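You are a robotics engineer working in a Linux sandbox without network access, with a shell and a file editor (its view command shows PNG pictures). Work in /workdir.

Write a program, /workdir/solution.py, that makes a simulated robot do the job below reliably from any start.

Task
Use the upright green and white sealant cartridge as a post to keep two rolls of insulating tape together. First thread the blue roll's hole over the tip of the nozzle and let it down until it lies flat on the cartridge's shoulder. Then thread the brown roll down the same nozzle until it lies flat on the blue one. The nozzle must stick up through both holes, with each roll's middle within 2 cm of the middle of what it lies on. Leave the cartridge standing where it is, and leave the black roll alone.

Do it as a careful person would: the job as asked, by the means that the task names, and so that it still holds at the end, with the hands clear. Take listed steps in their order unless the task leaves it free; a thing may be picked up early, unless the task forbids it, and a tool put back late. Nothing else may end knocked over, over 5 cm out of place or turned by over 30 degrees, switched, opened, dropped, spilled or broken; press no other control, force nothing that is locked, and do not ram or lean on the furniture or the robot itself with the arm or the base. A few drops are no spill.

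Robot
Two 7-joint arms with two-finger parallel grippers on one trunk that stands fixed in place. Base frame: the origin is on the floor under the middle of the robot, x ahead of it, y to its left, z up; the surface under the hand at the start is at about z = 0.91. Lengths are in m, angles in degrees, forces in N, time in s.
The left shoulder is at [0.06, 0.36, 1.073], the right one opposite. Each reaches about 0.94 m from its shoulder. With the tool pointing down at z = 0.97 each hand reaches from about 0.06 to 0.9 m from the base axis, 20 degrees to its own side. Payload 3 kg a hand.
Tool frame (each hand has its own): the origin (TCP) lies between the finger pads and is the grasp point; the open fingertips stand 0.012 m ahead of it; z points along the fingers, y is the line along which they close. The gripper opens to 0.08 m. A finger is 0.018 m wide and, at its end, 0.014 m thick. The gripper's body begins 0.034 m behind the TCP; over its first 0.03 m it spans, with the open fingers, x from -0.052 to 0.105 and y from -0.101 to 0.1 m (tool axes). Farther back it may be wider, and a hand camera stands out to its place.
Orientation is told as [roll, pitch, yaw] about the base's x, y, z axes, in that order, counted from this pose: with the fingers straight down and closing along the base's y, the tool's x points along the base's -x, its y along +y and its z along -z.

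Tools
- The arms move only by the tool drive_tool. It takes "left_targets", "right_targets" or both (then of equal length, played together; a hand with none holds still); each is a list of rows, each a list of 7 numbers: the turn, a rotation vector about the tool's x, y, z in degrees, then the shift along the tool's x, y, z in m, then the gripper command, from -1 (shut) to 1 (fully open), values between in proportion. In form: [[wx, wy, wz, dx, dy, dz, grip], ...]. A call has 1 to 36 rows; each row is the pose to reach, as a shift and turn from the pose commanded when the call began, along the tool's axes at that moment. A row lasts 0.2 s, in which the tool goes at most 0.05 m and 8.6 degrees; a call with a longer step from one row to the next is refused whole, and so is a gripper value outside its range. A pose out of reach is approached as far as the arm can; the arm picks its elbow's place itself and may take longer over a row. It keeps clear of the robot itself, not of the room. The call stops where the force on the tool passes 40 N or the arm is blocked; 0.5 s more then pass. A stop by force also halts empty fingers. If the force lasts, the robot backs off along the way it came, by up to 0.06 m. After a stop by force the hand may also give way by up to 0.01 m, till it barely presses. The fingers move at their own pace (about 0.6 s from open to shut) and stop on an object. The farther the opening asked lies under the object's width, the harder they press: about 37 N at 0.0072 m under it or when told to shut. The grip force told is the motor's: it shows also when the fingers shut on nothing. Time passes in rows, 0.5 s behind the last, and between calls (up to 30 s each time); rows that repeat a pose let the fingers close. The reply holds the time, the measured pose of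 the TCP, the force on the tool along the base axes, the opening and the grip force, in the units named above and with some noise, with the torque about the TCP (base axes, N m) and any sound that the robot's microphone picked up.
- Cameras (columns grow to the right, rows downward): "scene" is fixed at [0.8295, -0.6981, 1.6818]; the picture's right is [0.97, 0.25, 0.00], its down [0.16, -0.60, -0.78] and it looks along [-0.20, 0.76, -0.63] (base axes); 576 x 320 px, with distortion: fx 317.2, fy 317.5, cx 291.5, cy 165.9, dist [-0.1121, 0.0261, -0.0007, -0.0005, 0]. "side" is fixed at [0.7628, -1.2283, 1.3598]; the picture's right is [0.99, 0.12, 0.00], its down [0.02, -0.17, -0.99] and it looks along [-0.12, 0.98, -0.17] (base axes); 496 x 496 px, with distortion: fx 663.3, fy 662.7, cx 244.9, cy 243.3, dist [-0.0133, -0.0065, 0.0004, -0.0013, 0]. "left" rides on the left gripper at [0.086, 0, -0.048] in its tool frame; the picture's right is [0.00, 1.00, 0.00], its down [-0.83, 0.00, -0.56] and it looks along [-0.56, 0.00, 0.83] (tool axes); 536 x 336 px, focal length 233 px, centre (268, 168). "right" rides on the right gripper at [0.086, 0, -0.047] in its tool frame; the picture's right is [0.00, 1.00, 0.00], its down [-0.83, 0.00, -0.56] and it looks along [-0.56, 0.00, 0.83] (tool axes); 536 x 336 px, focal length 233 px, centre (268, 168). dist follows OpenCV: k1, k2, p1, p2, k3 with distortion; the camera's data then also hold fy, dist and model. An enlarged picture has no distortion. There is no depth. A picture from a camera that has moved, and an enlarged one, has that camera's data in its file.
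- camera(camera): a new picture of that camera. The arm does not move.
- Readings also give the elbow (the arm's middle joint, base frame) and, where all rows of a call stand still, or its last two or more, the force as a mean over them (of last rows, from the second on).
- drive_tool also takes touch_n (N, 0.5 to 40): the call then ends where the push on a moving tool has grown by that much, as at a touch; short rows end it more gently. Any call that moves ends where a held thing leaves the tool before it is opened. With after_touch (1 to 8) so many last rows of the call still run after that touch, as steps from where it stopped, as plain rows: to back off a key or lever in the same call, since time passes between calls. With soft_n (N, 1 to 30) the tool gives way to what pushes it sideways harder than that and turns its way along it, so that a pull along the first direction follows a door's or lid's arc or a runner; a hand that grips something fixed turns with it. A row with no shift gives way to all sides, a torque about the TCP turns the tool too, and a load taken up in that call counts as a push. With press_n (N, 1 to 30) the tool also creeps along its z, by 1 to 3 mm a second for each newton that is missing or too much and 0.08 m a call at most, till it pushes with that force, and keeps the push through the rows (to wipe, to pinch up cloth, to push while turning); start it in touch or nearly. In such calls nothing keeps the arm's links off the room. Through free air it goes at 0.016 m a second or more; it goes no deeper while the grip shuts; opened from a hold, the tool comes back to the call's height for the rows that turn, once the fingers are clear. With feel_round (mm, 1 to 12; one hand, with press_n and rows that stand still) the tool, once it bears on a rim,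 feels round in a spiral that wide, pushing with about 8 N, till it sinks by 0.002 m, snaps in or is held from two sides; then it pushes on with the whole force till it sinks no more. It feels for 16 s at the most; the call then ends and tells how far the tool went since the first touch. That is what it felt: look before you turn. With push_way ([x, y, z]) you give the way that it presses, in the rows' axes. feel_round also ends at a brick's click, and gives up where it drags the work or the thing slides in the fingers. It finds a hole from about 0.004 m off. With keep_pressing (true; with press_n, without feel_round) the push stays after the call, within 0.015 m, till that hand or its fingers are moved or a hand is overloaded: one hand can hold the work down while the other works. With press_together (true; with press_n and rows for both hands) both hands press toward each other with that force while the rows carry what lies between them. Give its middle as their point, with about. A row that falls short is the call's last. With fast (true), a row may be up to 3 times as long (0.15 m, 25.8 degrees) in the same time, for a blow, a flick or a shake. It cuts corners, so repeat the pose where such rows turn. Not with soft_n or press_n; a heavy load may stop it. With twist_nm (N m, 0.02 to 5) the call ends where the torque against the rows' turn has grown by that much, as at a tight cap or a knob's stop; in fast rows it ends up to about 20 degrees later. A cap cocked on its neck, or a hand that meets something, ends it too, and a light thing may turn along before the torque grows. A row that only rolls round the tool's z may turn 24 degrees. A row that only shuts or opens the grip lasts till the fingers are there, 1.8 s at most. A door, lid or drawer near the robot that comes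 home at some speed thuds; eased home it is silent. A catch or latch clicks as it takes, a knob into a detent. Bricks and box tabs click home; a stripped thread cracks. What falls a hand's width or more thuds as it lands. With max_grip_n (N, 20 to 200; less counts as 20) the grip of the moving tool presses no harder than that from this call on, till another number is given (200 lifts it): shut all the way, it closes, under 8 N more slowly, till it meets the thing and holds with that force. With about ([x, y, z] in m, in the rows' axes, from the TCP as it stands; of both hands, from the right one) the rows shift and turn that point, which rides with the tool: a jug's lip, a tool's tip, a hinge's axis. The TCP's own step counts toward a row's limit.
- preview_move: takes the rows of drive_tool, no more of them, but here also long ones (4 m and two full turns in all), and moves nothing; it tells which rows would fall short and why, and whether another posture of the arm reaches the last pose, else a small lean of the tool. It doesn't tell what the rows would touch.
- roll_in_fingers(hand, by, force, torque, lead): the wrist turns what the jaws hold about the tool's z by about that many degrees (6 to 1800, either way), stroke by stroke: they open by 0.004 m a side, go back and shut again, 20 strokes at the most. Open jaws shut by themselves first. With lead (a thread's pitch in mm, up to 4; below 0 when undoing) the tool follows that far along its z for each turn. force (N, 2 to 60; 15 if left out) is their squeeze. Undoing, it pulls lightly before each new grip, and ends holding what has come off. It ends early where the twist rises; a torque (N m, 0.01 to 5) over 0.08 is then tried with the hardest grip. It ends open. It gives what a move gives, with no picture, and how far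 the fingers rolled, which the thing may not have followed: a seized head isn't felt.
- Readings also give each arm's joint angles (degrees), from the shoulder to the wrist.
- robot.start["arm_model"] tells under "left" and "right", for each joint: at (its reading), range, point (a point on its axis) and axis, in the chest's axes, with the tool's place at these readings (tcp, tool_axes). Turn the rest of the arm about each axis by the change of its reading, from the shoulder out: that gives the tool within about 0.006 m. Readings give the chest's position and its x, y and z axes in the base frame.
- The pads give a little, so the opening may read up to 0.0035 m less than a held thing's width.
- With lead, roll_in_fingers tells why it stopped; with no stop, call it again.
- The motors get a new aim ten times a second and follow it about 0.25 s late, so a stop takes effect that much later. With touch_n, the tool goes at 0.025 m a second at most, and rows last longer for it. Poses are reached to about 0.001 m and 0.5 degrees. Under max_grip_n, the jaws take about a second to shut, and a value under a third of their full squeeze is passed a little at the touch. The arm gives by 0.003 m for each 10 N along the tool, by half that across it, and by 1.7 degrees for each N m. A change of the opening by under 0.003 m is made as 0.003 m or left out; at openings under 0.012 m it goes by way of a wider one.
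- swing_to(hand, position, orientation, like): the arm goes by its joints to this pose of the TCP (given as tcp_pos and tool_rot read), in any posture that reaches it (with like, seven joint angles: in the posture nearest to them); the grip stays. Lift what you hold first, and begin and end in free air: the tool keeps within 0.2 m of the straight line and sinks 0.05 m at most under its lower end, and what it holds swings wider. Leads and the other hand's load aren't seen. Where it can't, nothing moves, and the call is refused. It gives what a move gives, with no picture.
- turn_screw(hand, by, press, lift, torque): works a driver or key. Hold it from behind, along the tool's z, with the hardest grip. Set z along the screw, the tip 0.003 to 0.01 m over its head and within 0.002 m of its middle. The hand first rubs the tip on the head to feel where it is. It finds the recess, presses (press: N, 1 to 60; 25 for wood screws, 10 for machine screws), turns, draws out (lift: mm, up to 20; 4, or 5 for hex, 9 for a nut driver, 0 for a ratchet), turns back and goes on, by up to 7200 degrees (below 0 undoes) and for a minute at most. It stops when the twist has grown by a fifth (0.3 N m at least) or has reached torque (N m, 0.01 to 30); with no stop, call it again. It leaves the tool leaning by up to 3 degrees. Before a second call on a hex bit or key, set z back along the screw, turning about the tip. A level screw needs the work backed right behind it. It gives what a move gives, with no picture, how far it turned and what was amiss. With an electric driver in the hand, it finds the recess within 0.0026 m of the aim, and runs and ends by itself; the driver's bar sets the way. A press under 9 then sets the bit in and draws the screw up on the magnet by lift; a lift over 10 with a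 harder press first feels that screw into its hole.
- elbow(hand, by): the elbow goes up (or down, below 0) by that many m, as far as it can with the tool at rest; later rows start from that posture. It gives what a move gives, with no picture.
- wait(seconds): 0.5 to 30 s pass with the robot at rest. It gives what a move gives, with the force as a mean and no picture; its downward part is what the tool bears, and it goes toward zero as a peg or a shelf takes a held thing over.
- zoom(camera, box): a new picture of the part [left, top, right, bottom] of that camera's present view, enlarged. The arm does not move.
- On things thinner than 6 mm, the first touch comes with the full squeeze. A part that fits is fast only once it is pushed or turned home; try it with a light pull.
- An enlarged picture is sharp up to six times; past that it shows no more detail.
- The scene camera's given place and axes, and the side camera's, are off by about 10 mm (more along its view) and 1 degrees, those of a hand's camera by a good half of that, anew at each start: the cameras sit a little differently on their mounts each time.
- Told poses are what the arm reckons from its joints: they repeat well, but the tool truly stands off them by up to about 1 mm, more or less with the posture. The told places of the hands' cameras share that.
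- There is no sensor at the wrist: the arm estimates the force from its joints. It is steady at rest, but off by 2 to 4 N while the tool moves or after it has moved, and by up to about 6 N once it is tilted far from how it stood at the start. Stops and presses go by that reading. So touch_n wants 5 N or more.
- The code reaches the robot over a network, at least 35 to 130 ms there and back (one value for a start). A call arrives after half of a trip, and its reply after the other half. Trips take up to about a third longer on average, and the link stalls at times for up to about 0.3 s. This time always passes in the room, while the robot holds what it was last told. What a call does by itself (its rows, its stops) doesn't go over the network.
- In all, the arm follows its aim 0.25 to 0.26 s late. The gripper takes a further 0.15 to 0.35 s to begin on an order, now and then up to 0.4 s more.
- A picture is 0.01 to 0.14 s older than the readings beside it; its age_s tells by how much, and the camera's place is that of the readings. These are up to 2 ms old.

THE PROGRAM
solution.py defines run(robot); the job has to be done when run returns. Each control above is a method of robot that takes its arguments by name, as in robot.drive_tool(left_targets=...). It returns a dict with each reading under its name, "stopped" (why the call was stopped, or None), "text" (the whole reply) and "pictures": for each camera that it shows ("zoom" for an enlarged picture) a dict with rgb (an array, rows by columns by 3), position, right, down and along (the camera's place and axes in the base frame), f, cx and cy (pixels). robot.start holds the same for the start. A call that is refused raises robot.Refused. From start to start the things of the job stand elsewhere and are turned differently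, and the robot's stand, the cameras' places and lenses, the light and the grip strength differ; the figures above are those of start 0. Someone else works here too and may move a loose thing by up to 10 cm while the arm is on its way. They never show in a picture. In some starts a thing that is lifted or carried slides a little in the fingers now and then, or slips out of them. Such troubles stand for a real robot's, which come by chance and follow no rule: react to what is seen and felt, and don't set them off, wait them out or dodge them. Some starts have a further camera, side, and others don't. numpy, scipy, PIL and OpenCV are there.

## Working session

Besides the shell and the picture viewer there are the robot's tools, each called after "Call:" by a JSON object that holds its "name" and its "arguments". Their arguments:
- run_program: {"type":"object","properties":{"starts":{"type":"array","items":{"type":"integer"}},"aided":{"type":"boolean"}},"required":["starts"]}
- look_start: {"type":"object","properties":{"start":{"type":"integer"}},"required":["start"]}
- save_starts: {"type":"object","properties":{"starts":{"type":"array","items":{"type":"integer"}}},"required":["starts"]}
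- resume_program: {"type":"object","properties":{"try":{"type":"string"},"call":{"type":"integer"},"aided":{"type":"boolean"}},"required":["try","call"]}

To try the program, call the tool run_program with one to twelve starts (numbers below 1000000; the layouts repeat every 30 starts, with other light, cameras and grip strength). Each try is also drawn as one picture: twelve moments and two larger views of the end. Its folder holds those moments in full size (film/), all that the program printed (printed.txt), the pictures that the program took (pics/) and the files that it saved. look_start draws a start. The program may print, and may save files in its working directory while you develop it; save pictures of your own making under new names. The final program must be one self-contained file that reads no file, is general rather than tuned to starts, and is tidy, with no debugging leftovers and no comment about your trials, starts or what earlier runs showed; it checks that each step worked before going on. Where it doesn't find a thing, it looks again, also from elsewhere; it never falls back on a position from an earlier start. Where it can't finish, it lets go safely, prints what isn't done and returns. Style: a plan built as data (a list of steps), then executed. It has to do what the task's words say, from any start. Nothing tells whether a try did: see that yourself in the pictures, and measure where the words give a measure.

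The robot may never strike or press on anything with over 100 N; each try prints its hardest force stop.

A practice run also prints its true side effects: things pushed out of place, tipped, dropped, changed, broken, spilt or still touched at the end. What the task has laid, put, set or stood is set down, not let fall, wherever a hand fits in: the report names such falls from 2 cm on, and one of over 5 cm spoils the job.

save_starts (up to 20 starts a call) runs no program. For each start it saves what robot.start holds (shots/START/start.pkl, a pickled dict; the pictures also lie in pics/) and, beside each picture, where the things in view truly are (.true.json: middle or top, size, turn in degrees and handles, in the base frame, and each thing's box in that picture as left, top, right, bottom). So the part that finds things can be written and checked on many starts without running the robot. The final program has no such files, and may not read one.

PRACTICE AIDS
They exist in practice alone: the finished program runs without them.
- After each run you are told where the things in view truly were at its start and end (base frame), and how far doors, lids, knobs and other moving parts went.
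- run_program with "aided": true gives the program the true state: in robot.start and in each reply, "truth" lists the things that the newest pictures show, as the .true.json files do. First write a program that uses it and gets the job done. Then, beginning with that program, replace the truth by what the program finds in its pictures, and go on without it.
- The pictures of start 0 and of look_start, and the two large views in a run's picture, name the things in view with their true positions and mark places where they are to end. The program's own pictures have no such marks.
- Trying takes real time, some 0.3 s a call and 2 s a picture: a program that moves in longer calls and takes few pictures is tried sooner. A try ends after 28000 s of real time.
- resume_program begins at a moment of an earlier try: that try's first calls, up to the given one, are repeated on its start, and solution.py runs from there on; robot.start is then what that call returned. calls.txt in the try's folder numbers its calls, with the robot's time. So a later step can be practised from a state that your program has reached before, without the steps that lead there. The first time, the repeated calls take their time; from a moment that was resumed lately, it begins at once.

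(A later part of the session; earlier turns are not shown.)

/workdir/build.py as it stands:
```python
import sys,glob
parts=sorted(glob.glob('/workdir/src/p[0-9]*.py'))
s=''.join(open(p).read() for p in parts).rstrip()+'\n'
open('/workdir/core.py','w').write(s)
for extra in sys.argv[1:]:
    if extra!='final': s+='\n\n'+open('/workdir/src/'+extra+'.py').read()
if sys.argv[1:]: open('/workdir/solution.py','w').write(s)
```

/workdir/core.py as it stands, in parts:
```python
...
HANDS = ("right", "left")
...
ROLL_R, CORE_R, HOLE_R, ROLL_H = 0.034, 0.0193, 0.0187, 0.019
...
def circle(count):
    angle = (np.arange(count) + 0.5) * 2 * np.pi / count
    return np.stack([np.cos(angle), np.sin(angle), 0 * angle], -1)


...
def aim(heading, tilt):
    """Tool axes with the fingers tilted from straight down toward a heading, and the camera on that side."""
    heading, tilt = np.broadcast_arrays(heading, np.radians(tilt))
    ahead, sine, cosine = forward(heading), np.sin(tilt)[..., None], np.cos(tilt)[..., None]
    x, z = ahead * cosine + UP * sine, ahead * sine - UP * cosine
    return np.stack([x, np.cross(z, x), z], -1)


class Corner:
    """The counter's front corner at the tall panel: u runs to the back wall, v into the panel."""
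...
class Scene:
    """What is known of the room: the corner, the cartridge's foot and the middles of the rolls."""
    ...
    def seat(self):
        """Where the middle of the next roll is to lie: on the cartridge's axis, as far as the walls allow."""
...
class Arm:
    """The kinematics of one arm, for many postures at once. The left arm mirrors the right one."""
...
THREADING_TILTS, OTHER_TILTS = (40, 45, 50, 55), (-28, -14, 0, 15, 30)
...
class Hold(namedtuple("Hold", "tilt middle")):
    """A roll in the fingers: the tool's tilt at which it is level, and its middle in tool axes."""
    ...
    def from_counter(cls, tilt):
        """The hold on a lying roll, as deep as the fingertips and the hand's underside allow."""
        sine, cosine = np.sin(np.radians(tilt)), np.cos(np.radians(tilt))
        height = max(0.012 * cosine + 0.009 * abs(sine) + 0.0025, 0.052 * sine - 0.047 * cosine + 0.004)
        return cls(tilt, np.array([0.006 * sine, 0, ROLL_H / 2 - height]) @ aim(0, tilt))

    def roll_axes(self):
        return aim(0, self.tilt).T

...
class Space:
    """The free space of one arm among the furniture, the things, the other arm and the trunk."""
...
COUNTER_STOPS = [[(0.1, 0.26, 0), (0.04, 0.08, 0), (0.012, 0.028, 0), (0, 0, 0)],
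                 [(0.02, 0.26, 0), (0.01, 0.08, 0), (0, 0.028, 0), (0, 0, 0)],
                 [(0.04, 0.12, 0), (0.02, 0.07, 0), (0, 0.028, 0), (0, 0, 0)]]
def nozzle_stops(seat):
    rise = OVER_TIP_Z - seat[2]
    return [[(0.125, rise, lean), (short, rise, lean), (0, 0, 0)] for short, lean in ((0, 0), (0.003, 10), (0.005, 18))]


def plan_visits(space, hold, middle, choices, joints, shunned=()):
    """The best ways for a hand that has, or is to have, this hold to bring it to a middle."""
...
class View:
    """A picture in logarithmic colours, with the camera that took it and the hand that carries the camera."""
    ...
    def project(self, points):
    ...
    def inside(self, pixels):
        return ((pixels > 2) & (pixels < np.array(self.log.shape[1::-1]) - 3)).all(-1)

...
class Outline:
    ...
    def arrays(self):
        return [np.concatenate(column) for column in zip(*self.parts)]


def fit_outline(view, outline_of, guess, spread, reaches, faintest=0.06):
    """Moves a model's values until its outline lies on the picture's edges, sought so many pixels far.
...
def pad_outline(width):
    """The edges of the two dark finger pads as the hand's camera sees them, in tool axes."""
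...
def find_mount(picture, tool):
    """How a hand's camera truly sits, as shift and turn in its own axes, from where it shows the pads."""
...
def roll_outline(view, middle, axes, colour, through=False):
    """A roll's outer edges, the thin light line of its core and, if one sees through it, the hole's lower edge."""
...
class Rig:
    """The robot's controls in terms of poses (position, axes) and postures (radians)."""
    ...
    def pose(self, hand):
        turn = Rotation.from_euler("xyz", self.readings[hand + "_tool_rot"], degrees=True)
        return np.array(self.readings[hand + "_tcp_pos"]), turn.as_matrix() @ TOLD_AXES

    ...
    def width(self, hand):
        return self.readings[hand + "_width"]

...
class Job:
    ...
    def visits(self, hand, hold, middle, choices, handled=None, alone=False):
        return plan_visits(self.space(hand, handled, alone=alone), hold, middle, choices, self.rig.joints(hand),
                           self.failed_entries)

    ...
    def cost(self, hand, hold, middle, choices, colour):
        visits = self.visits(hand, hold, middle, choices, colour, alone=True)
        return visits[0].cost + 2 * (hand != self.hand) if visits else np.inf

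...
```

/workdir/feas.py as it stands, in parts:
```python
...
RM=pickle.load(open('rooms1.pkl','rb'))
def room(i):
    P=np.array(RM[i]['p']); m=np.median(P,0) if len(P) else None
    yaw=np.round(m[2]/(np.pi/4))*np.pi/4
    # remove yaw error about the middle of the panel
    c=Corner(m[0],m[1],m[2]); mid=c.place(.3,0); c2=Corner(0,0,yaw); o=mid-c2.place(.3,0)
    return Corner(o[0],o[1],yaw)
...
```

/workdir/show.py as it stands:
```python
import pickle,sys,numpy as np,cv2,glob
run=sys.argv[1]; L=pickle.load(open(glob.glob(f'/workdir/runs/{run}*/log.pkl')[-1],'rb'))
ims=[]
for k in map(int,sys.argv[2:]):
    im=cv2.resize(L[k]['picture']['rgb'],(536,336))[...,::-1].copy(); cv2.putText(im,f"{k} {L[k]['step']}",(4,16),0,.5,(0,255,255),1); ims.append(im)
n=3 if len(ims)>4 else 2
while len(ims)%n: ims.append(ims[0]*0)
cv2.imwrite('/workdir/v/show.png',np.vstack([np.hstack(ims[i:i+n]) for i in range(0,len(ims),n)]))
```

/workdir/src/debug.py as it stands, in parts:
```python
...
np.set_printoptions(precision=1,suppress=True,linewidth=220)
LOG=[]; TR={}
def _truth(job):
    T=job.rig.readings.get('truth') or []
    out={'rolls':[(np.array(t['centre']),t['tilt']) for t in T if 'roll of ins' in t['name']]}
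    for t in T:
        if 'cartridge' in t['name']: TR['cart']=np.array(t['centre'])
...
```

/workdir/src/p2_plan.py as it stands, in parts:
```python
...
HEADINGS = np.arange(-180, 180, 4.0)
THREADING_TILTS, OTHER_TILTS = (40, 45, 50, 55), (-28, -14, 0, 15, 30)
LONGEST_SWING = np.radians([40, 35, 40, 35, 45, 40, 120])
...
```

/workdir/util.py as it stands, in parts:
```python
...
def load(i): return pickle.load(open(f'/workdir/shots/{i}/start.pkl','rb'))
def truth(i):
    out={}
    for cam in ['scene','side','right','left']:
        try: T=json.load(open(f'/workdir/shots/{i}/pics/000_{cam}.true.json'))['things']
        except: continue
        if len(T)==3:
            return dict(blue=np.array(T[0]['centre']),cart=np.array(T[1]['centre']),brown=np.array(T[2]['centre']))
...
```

```bash
cd /workdir && python3 show.py 013_start7 4 5 9 13 18 33 && grep -h HOLD runs/013_start{0,2,3,5,8,10,12,13}/printed.txt | sed 's/corner \[[^]]*\]//; s/cart \[[^]]*\]//; s/black \[[^]]*\]//; s/brown \[[^]]*\]//' | cut -c1-140 | awk 'NR<=60'
```

```text
  pic5 t=28  HOLD [  5.8   0.  -11.5] 55.0 err [ 0.3 -0.4 -1.3] tilt 0.1/0
  pic6 t=41   HOLD [  6.6  -1.2 -11.5] 54.4 err [ 1.5 -0.8 -1.6] tilt 0.5/0
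  pic7 t=45  HOLD [  6.6  -1.1 -11.9] 54.4 err [ 1.1 -0.8 -2. ] tilt 0.1/1
  pic13 t=74  HOLD [  4.8  -0.8 -10.8] 54.2 err [ 0.5 -2.2 -0.8] tilt 0.9/1
  pic14 t=82  HOLD [  4.5  -1.5 -11.2] 54.2 err [ 1.5 -1.4 -1.4] tilt 10.0/10
  pic15 t=84  HOLD [  4.5  -1.5 -10.9] 54.2 err [ 1.6 -0.9 -1.3] tilt 9.8/9
  pic16 t=86  HOLD [  4.6  -1.1 -11.1] 54.3 err [ 1.9 -1.2 -1.4] tilt 9.8/9
  pic17 t=88  HOLD [  4.5  -1.3 -11. ] 54.3 err [ 1.6 -0.9 -1.6] tilt 9.8/9
  pic18 t=90  HOLD [  4.2  -1.4 -10.8] 54.3 err [ 1.5 -0.7 -1.9] tilt 9.7/9
  pic19 t=92  HOLD [  4.4  -1.4 -10.8] 54.4 err [ 1.4 -0.8 -1.8] tilt 10.2/10
  pic20 t=95  HOLD [  4.2  -1.2 -10.7] 54.3 err [ 1.3 -1.2 -1.1] tilt 10.2/10
  pic21 t=97  HOLD [  4.2  -1.4 -11.1] 54.4 err [ 1.5 -1.4 -1.5] tilt 9.8/10
  pic22 t=99  HOLD [  4.1  -1.3 -10.9] 54.3 err [ 2.  -1.7 -1.1] tilt 9.9/10
  pic23 t=101  HOLD [  4.4  -1.  -10.8] 54.3 err [ 2.2 -1.3 -1.3] tilt 10.0/10
  pic24 t=103  HOLD [  4.6  -0.8 -11.7] 54.3 err [ 1.5 -1.4 -1.2] tilt 10.1/10
  pic25 t=105  HOLD [  4.4  -1.  -11.2] 54.4 err [ 1.6 -1.5 -0.9] tilt 10.0/10
  pic26 t=107  HOLD [  4.6   0.  -11.2] 54.3 err [ 2.  -0.8 -0.7] tilt 10.1/10
  pic5 t=25   HOLD [  4.2   1.1 -13.1] 54.9 err [-0.4 -1.  -2.2] tilt 0.2/0
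  pic6 t=31   HOLD [  5.8   1.  -13.6] 55.0 err [-1.  -1.2 -3.1] tilt 0.2/0
  pic7 t=35  HOLD [  7.3   1.1 -16.3] 58.6 err [-0.5 -1.1 -2.8] tilt 3.6/3
  pic13 t=66  HOLD [  7.3   0.1 -13. ] 54.8 err [-0.   0.1 -2.6] tilt 0.5/1
  pic14 t=74   HOLD [  8.    0.8 -13.7] 57.9 err [-0.9 -0.9 -2.5] tilt 3.1/3
  pic15 t=78  HOLD [  8.3   1.1 -13.6] 58.1 err [-1.3 -0.2 -2.6] tilt 0.4/0
  pic5 t=22   HOLD [  5.   -0.5 -11.5] 54.6 err [ 1.   0.1 -0.7] tilt 0.8/0
  pic6 t=27   HOLD [  5.3  -0.7 -11.6] 54.8 err [ 0.9 -0.5 -1.1] tilt 0.2/0
  pic7 t=31  HOLD [  4.7  -0.3 -10.8] 54.6 err [ 0.3  0.  -0.6] tilt 0.3/0
  pic13 t=63  HOLD [  5.4  -0.2 -11.8] 55.1 err [ 0.7  0.1 -1. ] tilt 0.1/0
  pic14 t=69   HOLD [  5.1  -0.8 -11.5] 54.8 err [ 0.7 -0.5 -1.2] tilt 0.3/0
  pic15 t=72  HOLD [  5.2  -1.1 -11.4] 55.0 err [ 1.2 -0.1 -0.8] tilt 0.1/0
  pic5 t=24   HOLD [  4.4  -0.3 -11.9] 53.8 err [ 0.6 -0.4 -1.7] tilt 1.3/1
  pic6 t=37   HOLD [  4.1  -1.5 -12. ] 53.8 err [ 1.  -0.8 -2. ] tilt 10.1/9
  pic7 t=40  HOLD [  4.3  -0.5 -11.5] 53.8 err [ 1.4 -0.8 -2.3] tilt 10.0/9
  pic13 t=72  HOLD [  3.9  -1.1 -12.5] 54.4 err [-0.  -1.  -2.2] tilt 1.0/0
  pic14 t=81  HOLD [  3.7  -0.3 -12. ] 54.2 err [ 1.  -0.2 -2.2] tilt 10.1/9
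  pic15 t=83  HOLD [  3.5  -0.5 -12.5] 54.1 err [ 0.9 -0.8 -1.6] tilt 10.2/9
  pic16 t=85  HOLD [  3.6  -0.6 -12.5] 54.1 err [ 1.2  0.3 -1.6] tilt 10.1/9
  pic17 t=86  HOLD [  3.7  -0.7 -12.3] 54.2 err [ 1.2  0.  -2.2] tilt 10.0/9
  pic18 t=88  HOLD [  3.3  -0.3 -12.3] 54.4 err [ 0.8 -0.5 -1.4] tilt 9.8/9
  pic19 t=90  HOLD [  3.6  -0.6 -11.8] 54.4 err [ 1.1  0.1 -1.2] tilt 9.8/9
  pic20 t=93  HOLD [  3.4  -0.8 -12.1] 54.2 err [ 0.8  0.3 -1.6] tilt 10.2/9
  pic21 t=95  HOLD [  3.1  -0.7 -11.9] 54.2 err [ 1.2 -0.6 -2.3] tilt 10.0/9
  pic22 t=96  HOLD [  3.8  -0.4 -12.3] 54.2 err [ 1.  -0.7 -1.7] tilt 10.0/9
  pic23 t=98  HOLD [  3.2  -1.1 -12.3] 54.2 err [ 0.4 -0.1 -2.4] tilt 10.0/9
  pic24 t=101  HOLD [  3.5  -0.8 -12.1] 54.1 err [ 1.5 -0.5 -2.2] tilt 10.1/9
  pic25 t=103  HOLD [  3.6  -0.1 -12. ] 54.3 err [ 1.   0.  -1.9] tilt 9.8/9
  pic26 t=106  HOLD [  3.2  -0.7 -12. ] 54.1 err [ 0.5  0.  -1.3] tilt 10.3/9
  pic5 t=28   HOLD [  6.8  -1.7 -13.7] 54.9 err [-0.4 -2.4 -3.4] tilt 0.2/0
  pic6 t=34   HOLD [  7.1  -1.2 -13.9] 55.0 err [ 0.5 -1.4 -3.4] tilt 0.3/0
  pic7 t=37  HOLD [  6.8  -0.9 -13.7] 55.5 err [ 0.2 -2.  -3.6] tilt 0.3/0
  pic13 t=67   HOLD [  5.3  -1.1 -13.7] 55.3 err [ 0.6 -2.8 -3.2] tilt 0.5/1
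  pic14 t=73   HOLD [  5.5  -1.2 -13.9] 55.5 err [ 1.  -1.9 -3.6] tilt 0.3/0
  pic15 t=77  HOLD [  5.7  -1.1 -13.7] 55.7 err [ 0.7 -1.9 -3. ] tilt 0.2/1
  pic5 t=26  HOLD [  5.5   0.8 -10.8] 54.5 err [-0.5  1.  -1.1] tilt 0.6/1
  pic6 t=32     HOLD [  5.7   0.3 -11.7] 54.6 err [ 0.2  1.3 -1.2] tilt 0.2/0
  pic7 t=35  HOLD [  5.6   0.2 -11.8] 54.7 err [-0.4  0.7 -1.7] tilt 0.4/1
  pic13 t=65   HOLD [  5.1   0.6 -11.9] 55.1 err [-0.1  0.8 -2. ] tilt 0.4/0
  pic14 t=71    HOLD [  5.7   0.5 -12. ] 55.2 err [ 0.5  0.9 -1.4] tilt 0.2/0
  pic15 t=74  HOLD [  5.2   0.4 -11.4] 54.8 err [-0.2  1.2 -1.3] tilt 0.7/0
  pic5 t=26  HOLD [  6.3  -0.2 -10.8] 55.3 err [ 0.2 -0.5 -1.5] tilt 0.1/1
  pic6 t=31   HOLD [  6.4  -0.9 -11.1] 55.3 err [ 0.9 -0.8 -1.5] tilt 0.3/0
```

View /workdir/v/show.png

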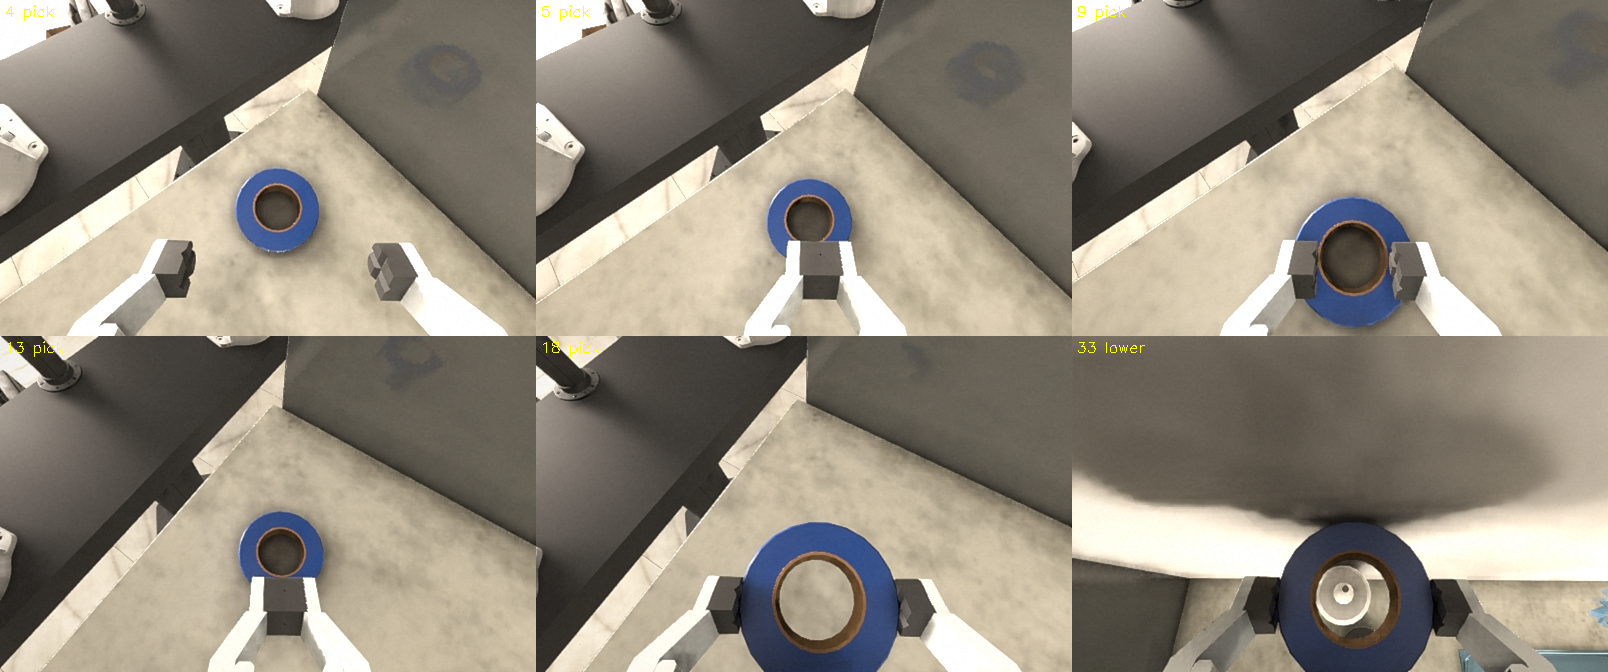

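```bash
cd /workdir && python3 - <<'EOF'
import re
p='src/p2_plan.py'; s=open(p).read()
s=s.replace("""        height = max(0.012 * cosine + 0.009 * abs(sine) + 0.0025, 0.052 * sine - 0.047 * cosine + 0.004)
        return cls(tilt, np.array([0.006 * sine, 0, ROLL_H / 2 - height]) @ aim(0, tilt))
""","""        height = max(0.012 * cosine + 0.009 * abs(sine) + 0.0005, 0.052 * sine - 0.047 * cosine + 0.0025)
        return cls(tilt, np.array([0.003 * sine, 0, ROLL_H / 2 - height]) @ aim(0, tilt))

    def sag(self):
        \"\"\"How far the roll's middle hangs below the TCP; the less, the more of the pads is on the roll.\"\"\"
        return -self.middle @ self.roll_axes()[:, 2]
""")
open(p,'w').write(s)
p='src/p5_job.py'; s=open(p).read()
s=s.replace("return visits[0].cost + 2 * (hand != self.hand) if visits else np.inf","return visits[0].cost + 2 * (hand != self.hand) + 1000 * hold.sag() if visits else np.inf")
open(p,'w').write(s)
p='src/debug.py'; s=open(p).read()
s=s.replace("LOG=[]; TR={}\n","""LOG=[]; TR={}
import builtins
_F=open('debug.txt','w')
def dbg(*a): builtins.print(*a,file=_F,flush=True)
""").replace("print(","dbg(").replace("builtins.dbg(","builtins.print(")
s+='''
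def print(*a):
    dbg('>>',*a)
    if not str(a[0]).startswith('inspect'): builtins.print(*a)
_grip=Rig.grip
def grip(self,hand,c):
    _grip(self,hand,c); r=self.readings; dbg('  grip',c,'t=%.1f'%r['clock'],'w %.1f'%(self.width(hand)*1000),'F',r[hand+'_gripper_force'],'z %.1f'%(self.pose(hand)[0][2]*1000),np.array(r[hand+'_contact_force']))
Rig.grip=grip
'''
open(p,'w').write(s)
EOF
python3 build.py debug && cat > t_plan.py <<'EOF'
from util import *; from core import *
import feas,time,sys
np.set_printoptions(precision=0,suppress=True,linewidth=200)
def scene_of(i):
    T=truth(i); s=Scene(); s.corner=Corner(*feas.room(i).pose); s.cartridge=np.array([*T['cart'][:2],.91])
    s.rolls=dict(blue=T['blue'],brown=T['brown'],black=feas.RM[i]['black']); return s
if __name__=='__main__':
  for i in map(int,sys.argv[1:]):
    s=scene_of(i); st=load(i); t=time.time()
    for col in('blue','brown'):
        line=''
        for h in HANDS:
            A=Arm(h); q=np.radians(st[h+'_joint angles'])
            for tilt in THREADING_TILTS:
                H=Hold.from_counter(tilt)
                a=plan_visits(Space(A,s,handled=col),H,s.rolls[col],COUNTER_STOPS,q)
                b=plan_visits(Space(A,s,handled=col),H,s.seat(),nozzle_stops(s.seat()),a[0].entry if a else q)
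                line+=' %s%d:%4s/%4s'%(h[0],tilt,'%.1f'%a[0].cost if a else '-','%.1f'%b[0].cost if b else '-')
        print('%2d %5s'%(i,col),line)
        s.rolls[col]=s.seat(); s.threaded.append(col)
EOF
python3 t_plan.py 7 1 4 9 2; python3 -c "
from core import *
for t in (0,30,40,45,50,55): print(t,Hold.from_counter(t).sag())"
```

```text
 7  blue  r40: 4.7/   - r45: 4.7/   - r50: 4.7/ 7.9 r55: 4.4/ 5.1 l40: 5.4/   - l45: 5.5/   - l50: 5.6/   - l55: 5.3/   -
 7 brown  r40: 4.8/   - r45: 5.0/   - r50: 5.3/ 9.3 r55: 5.0/ 7.2 l40: 5.3/   - l45: 5.3/   - l50: 5.4/   - l55: 5.1/   -
 1  blue  r40:   -/ 6.2 r45:10.5/ 3.9 r50: 4.9/ 3.4 r55: 4.8/ 3.0 l40:   -/ 6.7 l45:10.8/ 4.3 l50: 5.0/ 3.8 l55: 4.7/ 3.3
 1 brown  r40:   -/ 8.3 r45:   -/ 8.3 r50:   -/ 8.3 r55:   -/ 6.6 l40:   -/ 8.8 l45:   -/ 8.8 l50:   -/ 8.8 l55:   -/ 7.1
 4  blue  r40:10.3/   - r45: 8.0/   - r50: 7.2/   - r55:10.2/   - l40: 5.0/16.2 l45: 5.0/ 8.9 l50: 5.0/ 6.9 l55: 4.7/ 5.9
 4 brown  r40: 5.2/   - r45: 5.1/   - r50: 5.1/   - r55: 4.7/   - l40: 5.2/   - l45: 5.0/15.3 l50: 5.4/12.9 l55: 5.0/10.4
 9  blue  r40: 4.6/ 8.6 r45: 4.6/ 6.9 r50: 4.6/ 5.6 r55: 4.3/ 4.7 l40: 5.1/ 6.2 l45: 5.1/ 4.4 l50: 5.1/ 3.8 l55: 4.7/ 3.3
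 9 brown  r40: 4.5/10.4 r45: 4.5/10.4 r50: 4.5/10.4 r55: 4.2/ 8.1 l40: 6.0/ 8.3 l45: 6.0/ 8.2 l50: 6.1/ 8.2 l55: 5.8/ 6.5
 2  blue  r40: 7.0/   - r45: 6.6/   - r50: 7.5/11.3 r55: 5.8/ 7.4 l40: 4.7/   - l45: 4.7/   - l50: 4.7/ 6.7 l55: 4.4/ 3.2
 2 brown  r40: 4.6/   - r45: 4.8/   - r50: 5.6/12.1 r55: 5.6/ 9.3 l40: 4.7/   - l45: 4.7/   - l50: 4.8/ 8.6 l55: 4.4/ 6.9
0 0.003000000000000001
30 0.005892304845413265
40 0.0059776218046065895
45 0.005849242404917498
50 0.0056078513043092745
55 0.0086378137945284
```

```bash
cd /workdir && sed -i 's/THREADING_TILTS, OTHER_TILTS = (40, 45, 50, 55)/THREADING_TILTS, OTHER_TILTS = (42, 47, 52, 56)/' src/p2_plan.py && python3 build.py debug && python3 t_plan.py 7 1 4 9 2
```

```text
 7  blue  r42: 4.7/   - r47: 4.7/13.0 r52: 4.7/ 5.8 r56: 4.4/ 4.9 l42: 5.5/   - l47: 5.5/   - l52: 5.7/   - l56: 5.4/   -
 7 brown  r42: 4.9/   - r47: 5.0/11.9 r52: 5.4/ 9.0 r56: 5.8/ 6.7 l42: 5.3/   - l47: 5.4/   - l52: 5.5/   - l56: 5.1/   -
 1  blue  r42:   -/ 5.4 r47: 7.7/ 3.4 r52: 4.9/ 3.5 r56: 4.6/ 2.9 l42:   -/ 5.9 l47: 8.0/ 3.8 l52: 5.0/ 3.8 l56: 4.7/ 3.1
 1 brown  r42:   -/ 8.3 r47:   -/ 8.3 r52:   -/ 8.4 r56:   -/ 6.0 l42:   -/ 8.8 l47:   -/ 8.8 l52:   -/ 8.9 l56:   -/ 6.5
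 4  blue  r42: 9.0/   - r47: 7.5/   - r52: 7.7/   - r56: 9.5/   - l42: 5.0/12.1 l47: 5.0/ 7.6 l52: 5.0/ 6.5 l56: 4.7/ 5.7
 4 brown  r42: 5.1/   - r47: 5.1/   - r52: 5.1/   - r56: 4.7/   - l42: 5.2/19.1 l47: 5.1/14.0 l52: 5.2/12.5 l56: 4.9/ 9.7
 9  blue  r42: 4.6/ 7.8 r47: 4.6/ 6.0 r52: 4.7/ 5.4 r56: 4.3/ 4.5 l42: 5.1/ 5.3 l47: 5.1/ 3.9 l52: 5.1/ 3.8 l56: 4.8/ 3.1
 9 brown  r42: 4.5/10.4 r47: 4.5/10.3 r52: 4.6/10.4 r56: 4.2/ 7.3 l42: 6.0/ 8.2 l47: 6.1/ 8.2 l52: 6.2/ 8.4 l56: 5.8/ 5.9
 2  blue  r42: 6.8/   - r47: 6.4/13.9 r52: 6.7/ 9.1 r56: 5.7/ 7.0 l42: 4.7/   - l47: 4.7/11.6 l52: 4.8/ 4.5 l56: 4.4/ 3.1
 2 brown  r42: 4.6/   - r47: 5.1/15.9 r52: 5.9/11.5 r56: 5.6/ 8.5 l42: 4.7/   - l47: 4.8/12.1 l52: 4.8/ 8.6 l56: 4.4/ 6.3
```

Call:
{"name": "run_program", "arguments": {"starts": [7,4,9], "aided": true}}

```text
start 7: the program ran to its end; ended at 188 s after 107 calls; force stops 0; side effects: tape blue tipped; picture: runs/014_start7/film.png
truly, at the start (base frame, m): roll of insulating tape middle [0.419, -0.05, 0.919], turned -179.0 degrees; caulk cartridge middle [0.917, -0.196, 1.051], turned 3.0 degrees; roll of insulating tape middle [0.543, -0.292, 0.919], turned 44.0 degrees
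truly, at the end (base frame, m): roll of insulating tape middle [0.908, -0.201, 1.135], turned -62.0 degrees; caulk cartridge middle [0.917, -0.196, 1.051], turned 3.0 degrees; roll of insulating tape middle [0.907, -0.201, 1.154], turned 91.0 degrees; roll of insulating tape middle [0.843, -0.23, 0.919], turned -90.0 degrees
Setback in step 'pick': the blue roll slipped out of the fingers
Setback in step 'carry': the blue roll slipped out of the fingers
Setback in step 'carry': the right arm was stopped on its way
Setback in step 'carry': the blue roll slipped out of the fingers
Setback in step 'pick': the blue roll lies elsewhere now
Setback in step 'carry': the brown roll slipped out of the fingers
Done: both rolls lie on the cartridge.

start 4: the program ran to its end; ended at 372 s after 240 calls; force stops 0; side effects: tape blue tipped; picture: runs/014_start4/film.png
truly, at the start (base frame, m): roll of insulating tape middle [0.79, 0.189, 0.919], turned -65.0 degrees; caulk cartridge middle [0.938, 0.186, 1.051], turned 87.0 degrees; roll of insulating tape middle [0.784, -0.071, 0.919], turned -51.0 degrees
truly, at the end (base frame, m): roll of insulating tape middle [0.725, 0.094, 0.944], turned -123.0 degrees; caulk cartridge middle [0.938, 0.186, 1.051], turned 87.0 degrees; roll of insulating tape middle [0.784, -0.071, 0.919], turned -51.0 degrees; roll of insulating tape middle [0.903, 0.02, 0.919], turned -90.0 degrees
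Setback in step 'carry': the left arm was stopped on its way
Setback in step 'carry': the blue roll slipped out of the fingers
Setback in step 'pick': the blue roll slipped out of the fingers
Setback in step 'carry': the left arm was stopped on its way
Setback in step 'carry': the blue roll slipped out of the fingers
Setback in step 'find': the blue roll is not to be seen
Setback in step 'find': the blue roll is not to be seen
Setback in step 'find': the blue roll is not to be seen
Setback in step 'find': the blue roll is not to be seen
Setback in step 'find': the blue roll is not to be seen
Setback in step 'find': the blue roll is not to be seen
Setback in step 'find': the blue roll is not to be seen
Setback in step 'find': the blue roll is not to be seen
Not done

start 9: the program ran to its end; ended at 177 s after 102 calls; force stops 0; side effects: none; picture: runs/014_start9/film.png
truly, at the start (base frame, m): roll of insulating tape middle [0.637, 0.02, 0.919], turned -85.0 degrees; caulk cartridge middle [0.728, 0.146, 1.051], turned 123.0 degrees; roll of insulating tape middle [0.465, -0.068, 0.919], turned -41.0 degrees
truly, at the end (base frame, m): roll of insulating tape middle [0.726, 0.142, 1.136], turned -103.0 degrees; caulk cartridge middle [0.728, 0.146, 1.051], turned 123.0 degrees; roll of insulating tape middle [0.728, 0.143, 1.155], turned -109.0 degrees; roll of insulating tape middle [0.7, -0.116, 0.919], turned -90.0 degrees
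Setback in step 'pick': the brown roll slipped out of the fingers
Setback in step 'pick': the brown roll slipped out of the fingers
Setback in step 'carry': the cartridge is not where it was
Setback in step 'carry': the cartridge is not where it was
Setback in step 'carry': the cartridge is not where it was
Setback in step 'carry': the right arm was stopped on its way
Setback in step 'carry': the brown roll slipped out of the fingers
Setback in step 'carry': the cartridge is not where it was
Done: both rolls lie on the cartridge.
```

```bash
cd /workdir && for s in 7 4 9; do echo == $s; grep -E "grip|STOP|HOLD|enter" runs/014_start$s/debug.txt | sed 's/corner \[[^]]*\]//; s/black \[[^]]*\]//; s/brown \[[^]]*\]//; s/; the commanded.*//; s/cost.*//' | grep -v "tilt 34" | cut -c1-140; done
```

```text
== 7
  enter right tilt 52 head 144 
  grip -1.0 t=16.9 w 66.6 F 24.6 z 925.3 [-0.5 -2.8  0.8]
   STOP 18.1 drive_tool stopped in row 2 (right hand): the held thing left the tool
  grip 1.0 t=21.4 w 79.9 F 0.1 z 1005.7 [-0.4 -1.7 -0.3]
  enter right tilt 52 head 124 
  grip -1.0 t=39.3 w 67.0 F 24.8 z 925.3 [ 0.7 -2.   0.9]
  pic9 t=42  HOLD [ 2.3  0.8 -7.7] 51.9 err [-1.3 -0.3 -2.4] tilt 0.1/0
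   STOP 45.6 drive_tool stopped in row 13 (right hand): the held thing left the tool
  grip 1.0 t=51.0 w 79.5 F 0.0 z 1137.9 [0.3 1.3 0.2]
  enter right tilt 52 head 104 
  grip -1.0 t=67.4 w 67.0 F 25.4 z 924.4 [ 1.5 -1.3  1.1]
  pic13 t=70  HOLD [ 2.2  0.7 -7.2] 52.1 err [-1.  -0.1 -1.9] tilt 0.7/1
   STOP 80.1 swing_to stopped (right hand): the held thing left the tool
  grip 1.0 t=85.2 w 79.9 F 0.0 z 1220.7 [2.1 3.2 1. ]
  enter right tilt 52 head 36 
  enter right tilt 52 head 32 
  grip -1.0 t=102.2 w 67.0 F 25.2 z 924.1 [2.1 2.6 2.1]
  pic18 t=105  HOLD [ 2.5  0.7 -7. ] 51.4 err [-0.5  0.6 -2.9] tilt 1.0/179
  enter right tilt 51 head 12 
  pic19 t=110  cart [-0.  -0.8] HOLD [ 2.8  0.6 -7.1] 51.2 err [-0.2  0.3 -2.9] tilt 0.5/180
  pic20 t=113  HOLD [ 3.   1.2 -7.2] 51.2 err [-0.4  0.5 -2.6] tilt 0.1/180
  grip 1.0 t=121.4 w 79.9 F 0.0 z 1144.6 [1.8 3.6 1.6]
  enter right tilt 52 head -56 
  grip -1.0 t=141.4 w 66.6 F 24.6 z 924.8 [-0.1  2.7  1. ]
  pic26 t=144  HOLD [ 1.8  0.7 -7. ] 52.0 err [ 0.3 -0.1 -1.8] tilt 0.3/1
   STOP 146.7 drive_tool stopped in row 10 (right hand): the held thing left the tool
  grip 1.0 t=150.4 w 79.2 F 0.1 z 1182.2 [ 0.7  2.  -0.4]
  enter right tilt 52 head -52 
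  grip -1.0 t=164.8 w 66.6 F 25.0 z 925.1 [0.5 2.1 2.1]
  pic30 t=167  HOLD [ 2.5  0.7 -7. ] 51.7 err [ 0.4 -0.3 -2.3] tilt 0.3/0
  enter right tilt 52 head -12 
  pic31 t=174  cart [ 0.8 -1.3] HOLD [ 3.1  0.8 -7.6] 51.7 err [ 0.4  0.4 -2.4] tilt 0.2/0
  pic32 t=178  HOLD [ 3.   0.9 -7. ] 52.5 err [ 0.  -0.2 -1.8] tilt 1.0/0
  grip 1.0 t=184.8 w 79.9 F 0.1 z 1163.1 [2.6 3.1 1.3]
== 4
  enter left tilt 52 head 48 
  grip -1.0 t=23.3 w 66.7 F 40.8 z 925.0 [-0.7 -1.9  1.7]
  pic5 t=26  cart [-4.2 -3.2] HOLD [  3.2  -1.4 -10.1] 52.1 err [-0.7 -3.  -2.9] tilt 0.1/0
   STOP 33.2 swing_to stopped (left hand): the held thing left the tool
  grip 1.0 t=36.9 w 80.0 F 0.0 z 1148.4 [ 0.   0.2 -0.5]
  enter left tilt 52 head 44 
  grip -1.0 t=50.9 w 66.0 F 41.0 z 925.0 [-1.  -1.5  0.9]
   STOP 52.3 drive_tool stopped in row 3 (left hand): the held thing left the tool
  grip 1.0 t=55.7 w 79.8 F 0.1 z 1005.3 [-0.4 -0.4 -0.3]
  enter left tilt 52 head 48 
  grip -1.0 t=72.5 w 66.2 F 41.1 z 925.2 [-1.4 -1.8 -0.4]
  pic13 t=75  cart [-3.2 -3.3] HOLD [ 3.1 -1.1 -8.7] 52.0 err [-0.5 -3.  -2.5] tilt 0.0/0
   STOP 79.6 swing_to stopped (left hand): the held thing left the tool
  grip 1.0 t=84.0 w 79.6 F 0.0 z 1145.6 [-0.2 -0.8  0.6]
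== 9
  enter right tilt 52 head 104 
  grip -1.0 t=26.9 w 66.2 F 36.0 z 925.0 [-0.1  3.6  2.3]
  pic5 t=30  cart [-3.6 -4. ] HOLD [ 3.8  0.8 -8.3] 52.3 err [-1.4 -0.  -2.6] tilt 0.7/1
  enter right tilt 52 head 88 
  pic6 t=35  cart [-1.7 -3.5] HOLD [ 3.2  0.8 -8. ] 52.5 err [-0.6 -0.  -3. ] tilt 9.8/10
  pic7 t=38  HOLD [ 3.4  0.7 -8. ] 52.2 err [-0.1 -0.3 -3.2] tilt 10.1/11
  grip 1.0 t=46.3 w 80.1 F 0.1 z 1144.4 [2.6 3.4 1.7]
  enter right tilt 52 head 120 
  grip -1.0 t=64.9 w 66.9 F 35.6 z 924.7 [1.  1.4 2.4]
   STOP 67.3 drive_tool stopped in row 4 (right hand): the held thing left the tool
  grip 1.0 t=68.9 w 79.9 F 0.1 z 988.3 [1.1 2.  2. ]
  enter right tilt 52 head 124 
  grip -1.0 t=88.3 w 66.0 F 35.9 z 925.7 [0.3 2.4 2.9]
   STOP 90.8 drive_tool stopped in row 5 (right hand): the held thing left the tool
  grip 1.0 t=93.1 w 79.9 F 0.0 z 1001.3 [1.6 0.8 1.5]
  enter right tilt 52 head 120 
  grip -1.0 t=112.3 w 66.4 F 35.8 z 925.1 [1.1 2.4 4. ]
  pic21 t=115  HOLD [ 3.3  0.5 -8.2] 52.3 err [-0.9 -0.9 -2.5] tilt 0.3/0
  enter right tilt 52 head 84 
  pic22 t=121  HOLD [ 3.4  0.8 -8.2] 52.3 err [-0.2  0.4 -2.5] tilt 10.0/10
  enter right tilt 52 head 88 
  pic23 t=124  HOLD [ 3.4  0.6 -8.1] 52.3 err [-0.9 -0.1 -2.9] tilt 10.2/11
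  enter right tilt 52 head 88 
  pic24 t=126  HOLD [ 3.4  0.6 -8. ] 52.3 err [-1.1 -0.1 -3.4] tilt 10.1/10
   STOP 128.5 swing_to stopped (right hand): the held thing left the tool
  grip 1.0 t=132.2 w 79.6 F 0.0 z 1220.7 [0.6 4.1 2.6]
  enter right tilt 52 head 100 
  grip -1.0 t=149.6 w 67.1 F 36.6 z 924.1 [1.5 2.3 2.6]
  pic29 t=152  cart [-1.2 -5.6] HOLD [ 2.4  0.8 -7.3] 52.1 err [-0.9 -0.8 -2.3] tilt 0.1/0
  enter right tilt 52 head 84 
  pic30 t=161  HOLD [ 2.1  0.8 -7.2] 52.4 err [-0.2 -0.4 -2.8] tilt 9.6/10
  enter right tilt 52 head 76 
  pic31 t=163  cart [-1.4 -3.2] HOLD [ 2.   0.8 -6.9] 52.3 err [-0.5 -0.3 -2.4] tilt 0.2/0
  pic32 t=166  HOLD [ 1.8  1.  -6.3] 51.9 err [-0.2 -0.3 -2.5] tilt 0.7/1
  grip 1.0 t=173.9 w 79.6 F 0.0 z 1161.3 [2.4 4.8 2.6]
```

View /workdir/runs/014_start4/film.png

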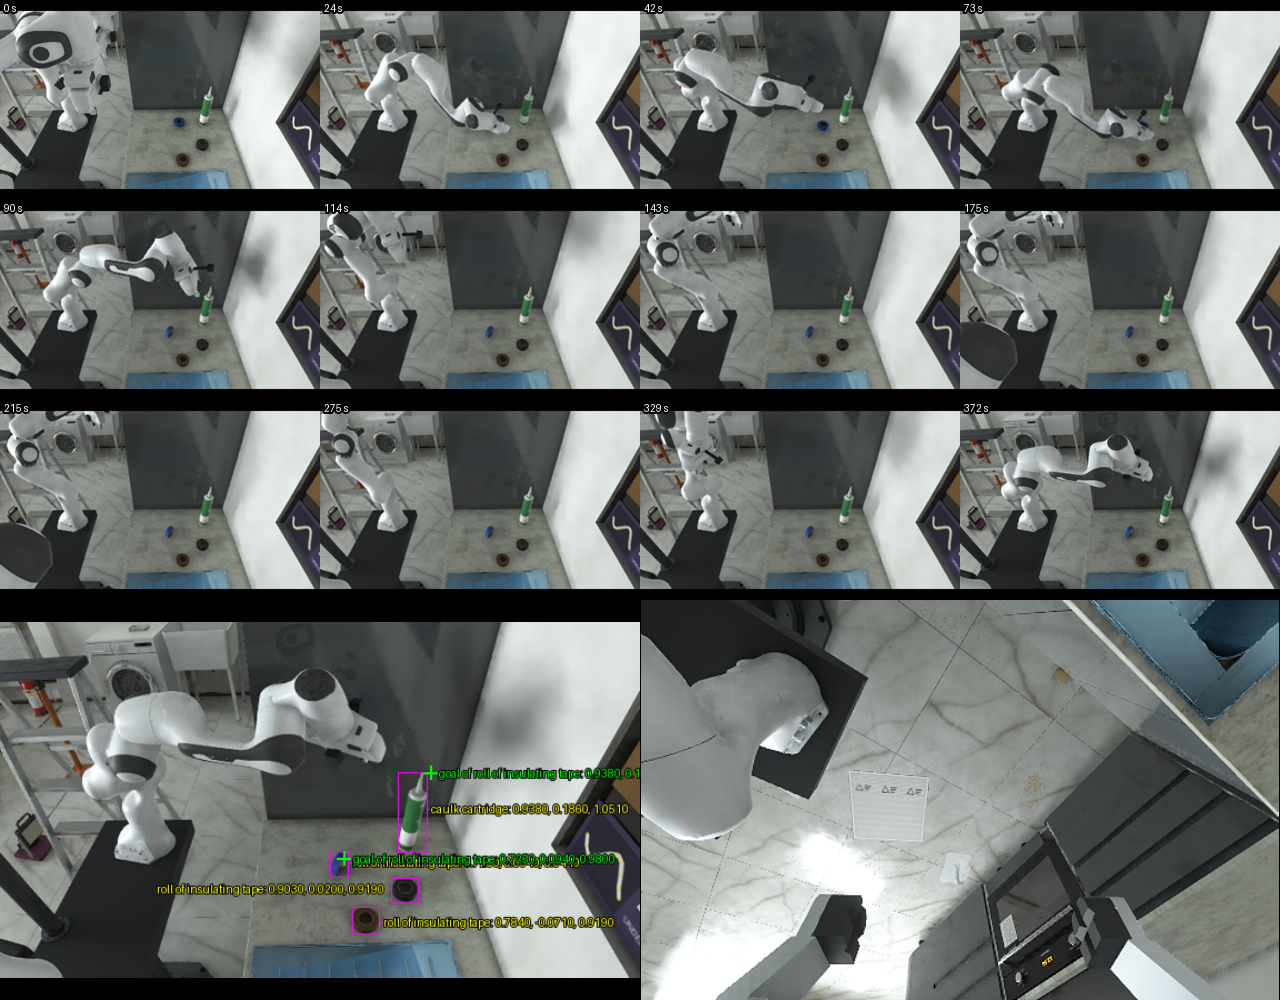

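```bash
cd /workdir
cat > t_calib.py <<'EOF'
import pickle,glob,numpy as np
from core import *
import core
np.set_printoptions(precision=2,suppress=True,linewidth=200)
def logs(pat):
    for f in sorted(glob.glob(f'runs/{pat}/log.pkl')): yield f.split('/')[1],pickle.load(open(f,'rb'))
def true_rolls(e): return [(np.array(t['centre']),t['tilt']) for t in e['truth'] or [] if 'roll of ins' in t['name']]
if __name__=='__main__':
  allx=[]
  for name,L in logs('01[34]_*'):
    for hand in HANDS:
        E=[e for e in L if e['camera']==hand and e['mount'] is not None]
        if len(E)<5: continue
        m=find_mount(E[0]['picture'],E[0]['tool']).values
        A=[];b=[];held=[];wid=[]
        for e in E[:30]:
            v=View(e['picture'],e['tool'],m); v.cartridge=e['cartridge']
            for c,tl in true_rolls(e):
                if min(tl,180-tl)>1.5 or not v.inside(v.project(c)): continue
                loc=(c-v.eye)@v.axes; d=np.linalg.norm(loc)
                if d>0.45: continue
                best=max((fit_outline(v,lambda p:roll_outline(v,p,np.eye(3),col),c,(.004,.004,.004),(6,3,2)) for col in ('blue','brown')),key=lambda f:f.share)
                if best.share<.75: continue
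                err=(best.values-c)@v.axes; r=loc/d
                W=(np.eye(3)-np.outer(r,r))/0.0006+np.outer(r,r)/(0.0008+0.08*d*d)
                J=np.hstack([np.eye(3),-np.array([[0,-loc[2],loc[1]],[loc[2],0,-loc[0]],[-loc[1],loc[0],0]])])
                A.append(W@J); b.append(-W@err)
                if d<.13: held.append(err); wid.append(e['tool'][2])
        A=np.vstack(A+[np.diag([100,100,100,100,100,100.])]); b=np.concatenate(b+[np.zeros(6)])
        x=np.linalg.lstsq(A,b,rcond=None)[0]; allx.append(x)
        print(name,hand,len(b)//3,x[:3]*1000,np.degrees(x[3:]),'held',np.mean(held,0)*1000 if held else '', 'w0 %.1f'%(E[0]['tool'][2]*1000))
  allx=np.array(allx); print(allx.mean(0)*[1e3,1e3,1e3,57.3,57.3,57.3],allx.std(0)*[1e3,1e3,1e3,57.3,57.3,57.3])
EOF
python3 t_calib.py
```

```text
013_start0 right 31 [-1.18  0.75 -0.34] [-0.13  0.08 -0.19] held [ 0.98 -0.26  1.83] w0 80.0
013_start1 right 44 [ 0.01  0.46 -0.1 ] [ 0.16  0.16 -0.15] held [-0.42  0.9   1.82] w0 80.2
013_start10 right 29 [-0.64  1.01 -1.41] [ 0.2   0.32 -0.35] held [-0.17 -0.37  1.92] w0 80.0
013_start12 right 17 [-1.24  0.45 -1.35] [ 0.6   0.18 -0.18] held [0.8  0.61 1.07] w0 80.0
013_start13 right 32 [ 0.8   1.89 -1.37] [ 0.58 -0.03  0.18] held [-0.69 -0.51  1.69] w0 79.9
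013_start2 left 11 [ 1.65 -1.4  -2.48] [ 0.03 -0.59 -0.1 ] held [-0.81  1.48  2.46] w0 80.0
013_start3 right 21 [-0.86 -0.1  -0.64] [ 0.05  0.05 -0.05] held [0.75 0.46 1.07] w0 80.0
013_start4 left 28 [-1.74 -2.89 -1.27] [-0.04 -0.01 -0.11] held [1.84 3.14 2.03] w0 80.0
013_start5 right 28 [-1.45 -1.87 -1.37] [-0.63  0.32 -0.15] held [0.69 0.85 2.12] w0 79.9
013_start7 right 35 [ 0.82 -0.06 -0.14] [-0.09 -0.01 -0.15] held [-0.56  1.01  2.49] w0 79.9
013_start8 left 26 [-0.67 -2.49 -1.78] [ 0.13 -0.17  0.09] held [1.05 2.99 2.41] w0 80.0
014_start4 right 2 [0. 0. 0.] [0. 0. 0.] held  w0 80.0
014_start4 left 26 [-1.22 -3.24 -0.27] [-0.08 -0.06  0.01] held [1.53 3.28 1.71] w0 80.0
014_start7 right 31 [ 0.28 -0.19 -0.91] [-0.05  0.08 -0.25] held [-0.48  0.72  2.36] w0 79.9
014_start9 right 26 [ 1.12  0.65 -2.03] [ 0.69 -0.04  0.14] held [-0.75  1.03  2.31] w0 80.1
[-0.29 -0.47 -1.03  0.09  0.02 -0.08] [1.01 1.49 0.74 0.32 0.21 0.14]
```

```bash
cd /workdir && cat > t_pad.py <<'EOF'
from t_calib import *
ims=[]
for run,hand in (('013_start4','left'),('013_start8','left'),('013_start3','right'),('013_start7','right')):
    L=pickle.load(open(f'runs/{run}/log.pkl','rb'))
    E=[e for e in L if e['camera']==hand]
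    ms=np.array([np.append(*find_mount(e['picture'],e['tool'])) for e in E if e['tool'][2]>.079][:10])
    print(run,'\n',ms[:,[0,1,2,5,6]]*[1e3,1e3,1e3,57.3,1])
    e=E[0]; v=View(e['picture'],e['tool'],ms[0,:6]); p,R,w=e['tool']
    pts=pad_outline(w).arrays()[0]@R.T+p; S=6
    im=cv2.resize(e['picture']['rgb'],None,fx=S,fy=S,interpolation=cv2.INTER_CUBIC)[...,::-1].copy()
    for q in v.project(pts): cv2.circle(im,tuple(((q+.5)*S).astype(int)),2,(0,0,255),-1)
    px=v.project(pts); y0=int(px[:,1].mean()*S)-200
    xs=[int(px[:43,0].mean()*S)-190,int(px[43:,0].mean()*S)-190]
    ims.append(np.hstack([im[y0:y0+400,x:x+380] for x in xs[::-1]]))
cv2.imwrite('v/show.png',np.vstack([np.hstack(ims[:2]),np.hstack(ims[2:])]))
EOF
python3 t_pad.py
```

```text
013_start4 
 [[-2.84  4.63 -2.09  0.03  1.  ]
 [-3.95  2.56 -1.98  0.11  0.92]
 [-4.25  2.23 -2.05  0.06  0.98]
 [-4.1   2.28 -1.91  0.04  1.  ]
 [-4.71  1.9  -2.58  0.04  1.  ]
 [-4.84  2.57 -2.03 -0.11  0.73]
 [-4.77  3.03 -2.23 -0.07  0.72]
 [-4.6   3.65 -2.86 -0.06  0.91]
 [-5.16  3.48 -2.93 -0.05  1.  ]
 [-4.9   2.23 -2.2  -0.09  0.73]]
013_start8 
 [[-0.08  3.39 -4.94  0.15  1.  ]
 [-1.44  0.57 -5.65  0.15  1.  ]
 [-1.61  0.1  -5.44  0.07  0.99]
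 [-1.43  0.57 -5.26  0.11  0.99]
 [-1.2   0.7  -5.35  0.02  0.99]
 [-1.18  0.79 -5.51  0.1   0.99]
 [-1.17  0.28 -5.43 -0.04  1.  ]
 [-1.27  0.51 -5.11  0.06  1.  ]
 [-1.3   0.05 -5.39  0.01  1.  ]]
013_start3 
 [[-5.11 -2.64  7.68 -0.36  1.  ]
 [-5.69 -2.95  8.1  -0.34  0.96]
 [-6.04 -2.92  7.62 -0.47  1.  ]
 [-6.02 -2.69  7.94 -0.44  1.  ]
 [-5.76 -2.74  8.25 -0.39  1.  ]
 [-5.57 -2.37  8.18 -0.57  1.  ]
 [-5.41 -2.65  8.28 -0.52  1.  ]
 [-5.75 -2.23  7.81 -0.45  1.  ]
 [-5.87 -2.39  7.96 -0.43  1.  ]]
013_start7 
 [[-7.66  0.63 -7.27 -0.72  0.87]
 [-7.08  1.14 -7.23 -0.69  1.  ]
 [-7.59  1.24 -7.77 -0.75  1.  ]
 [-7.23  1.33 -7.97 -0.72  0.98]
 [-7.16  1.31 -7.56 -0.67  1.  ]
 [-7.03  1.37 -7.38 -0.73  1.  ]
 [-7.06  1.35 -7.36 -0.85  1.  ]
 [-7.22  1.3  -7.44 -0.71  1.  ]
 [-7.15  0.82 -7.66 -0.77  1.  ]
 [-7.03  1.14 -7.46 -0.73  1.  ]]
```

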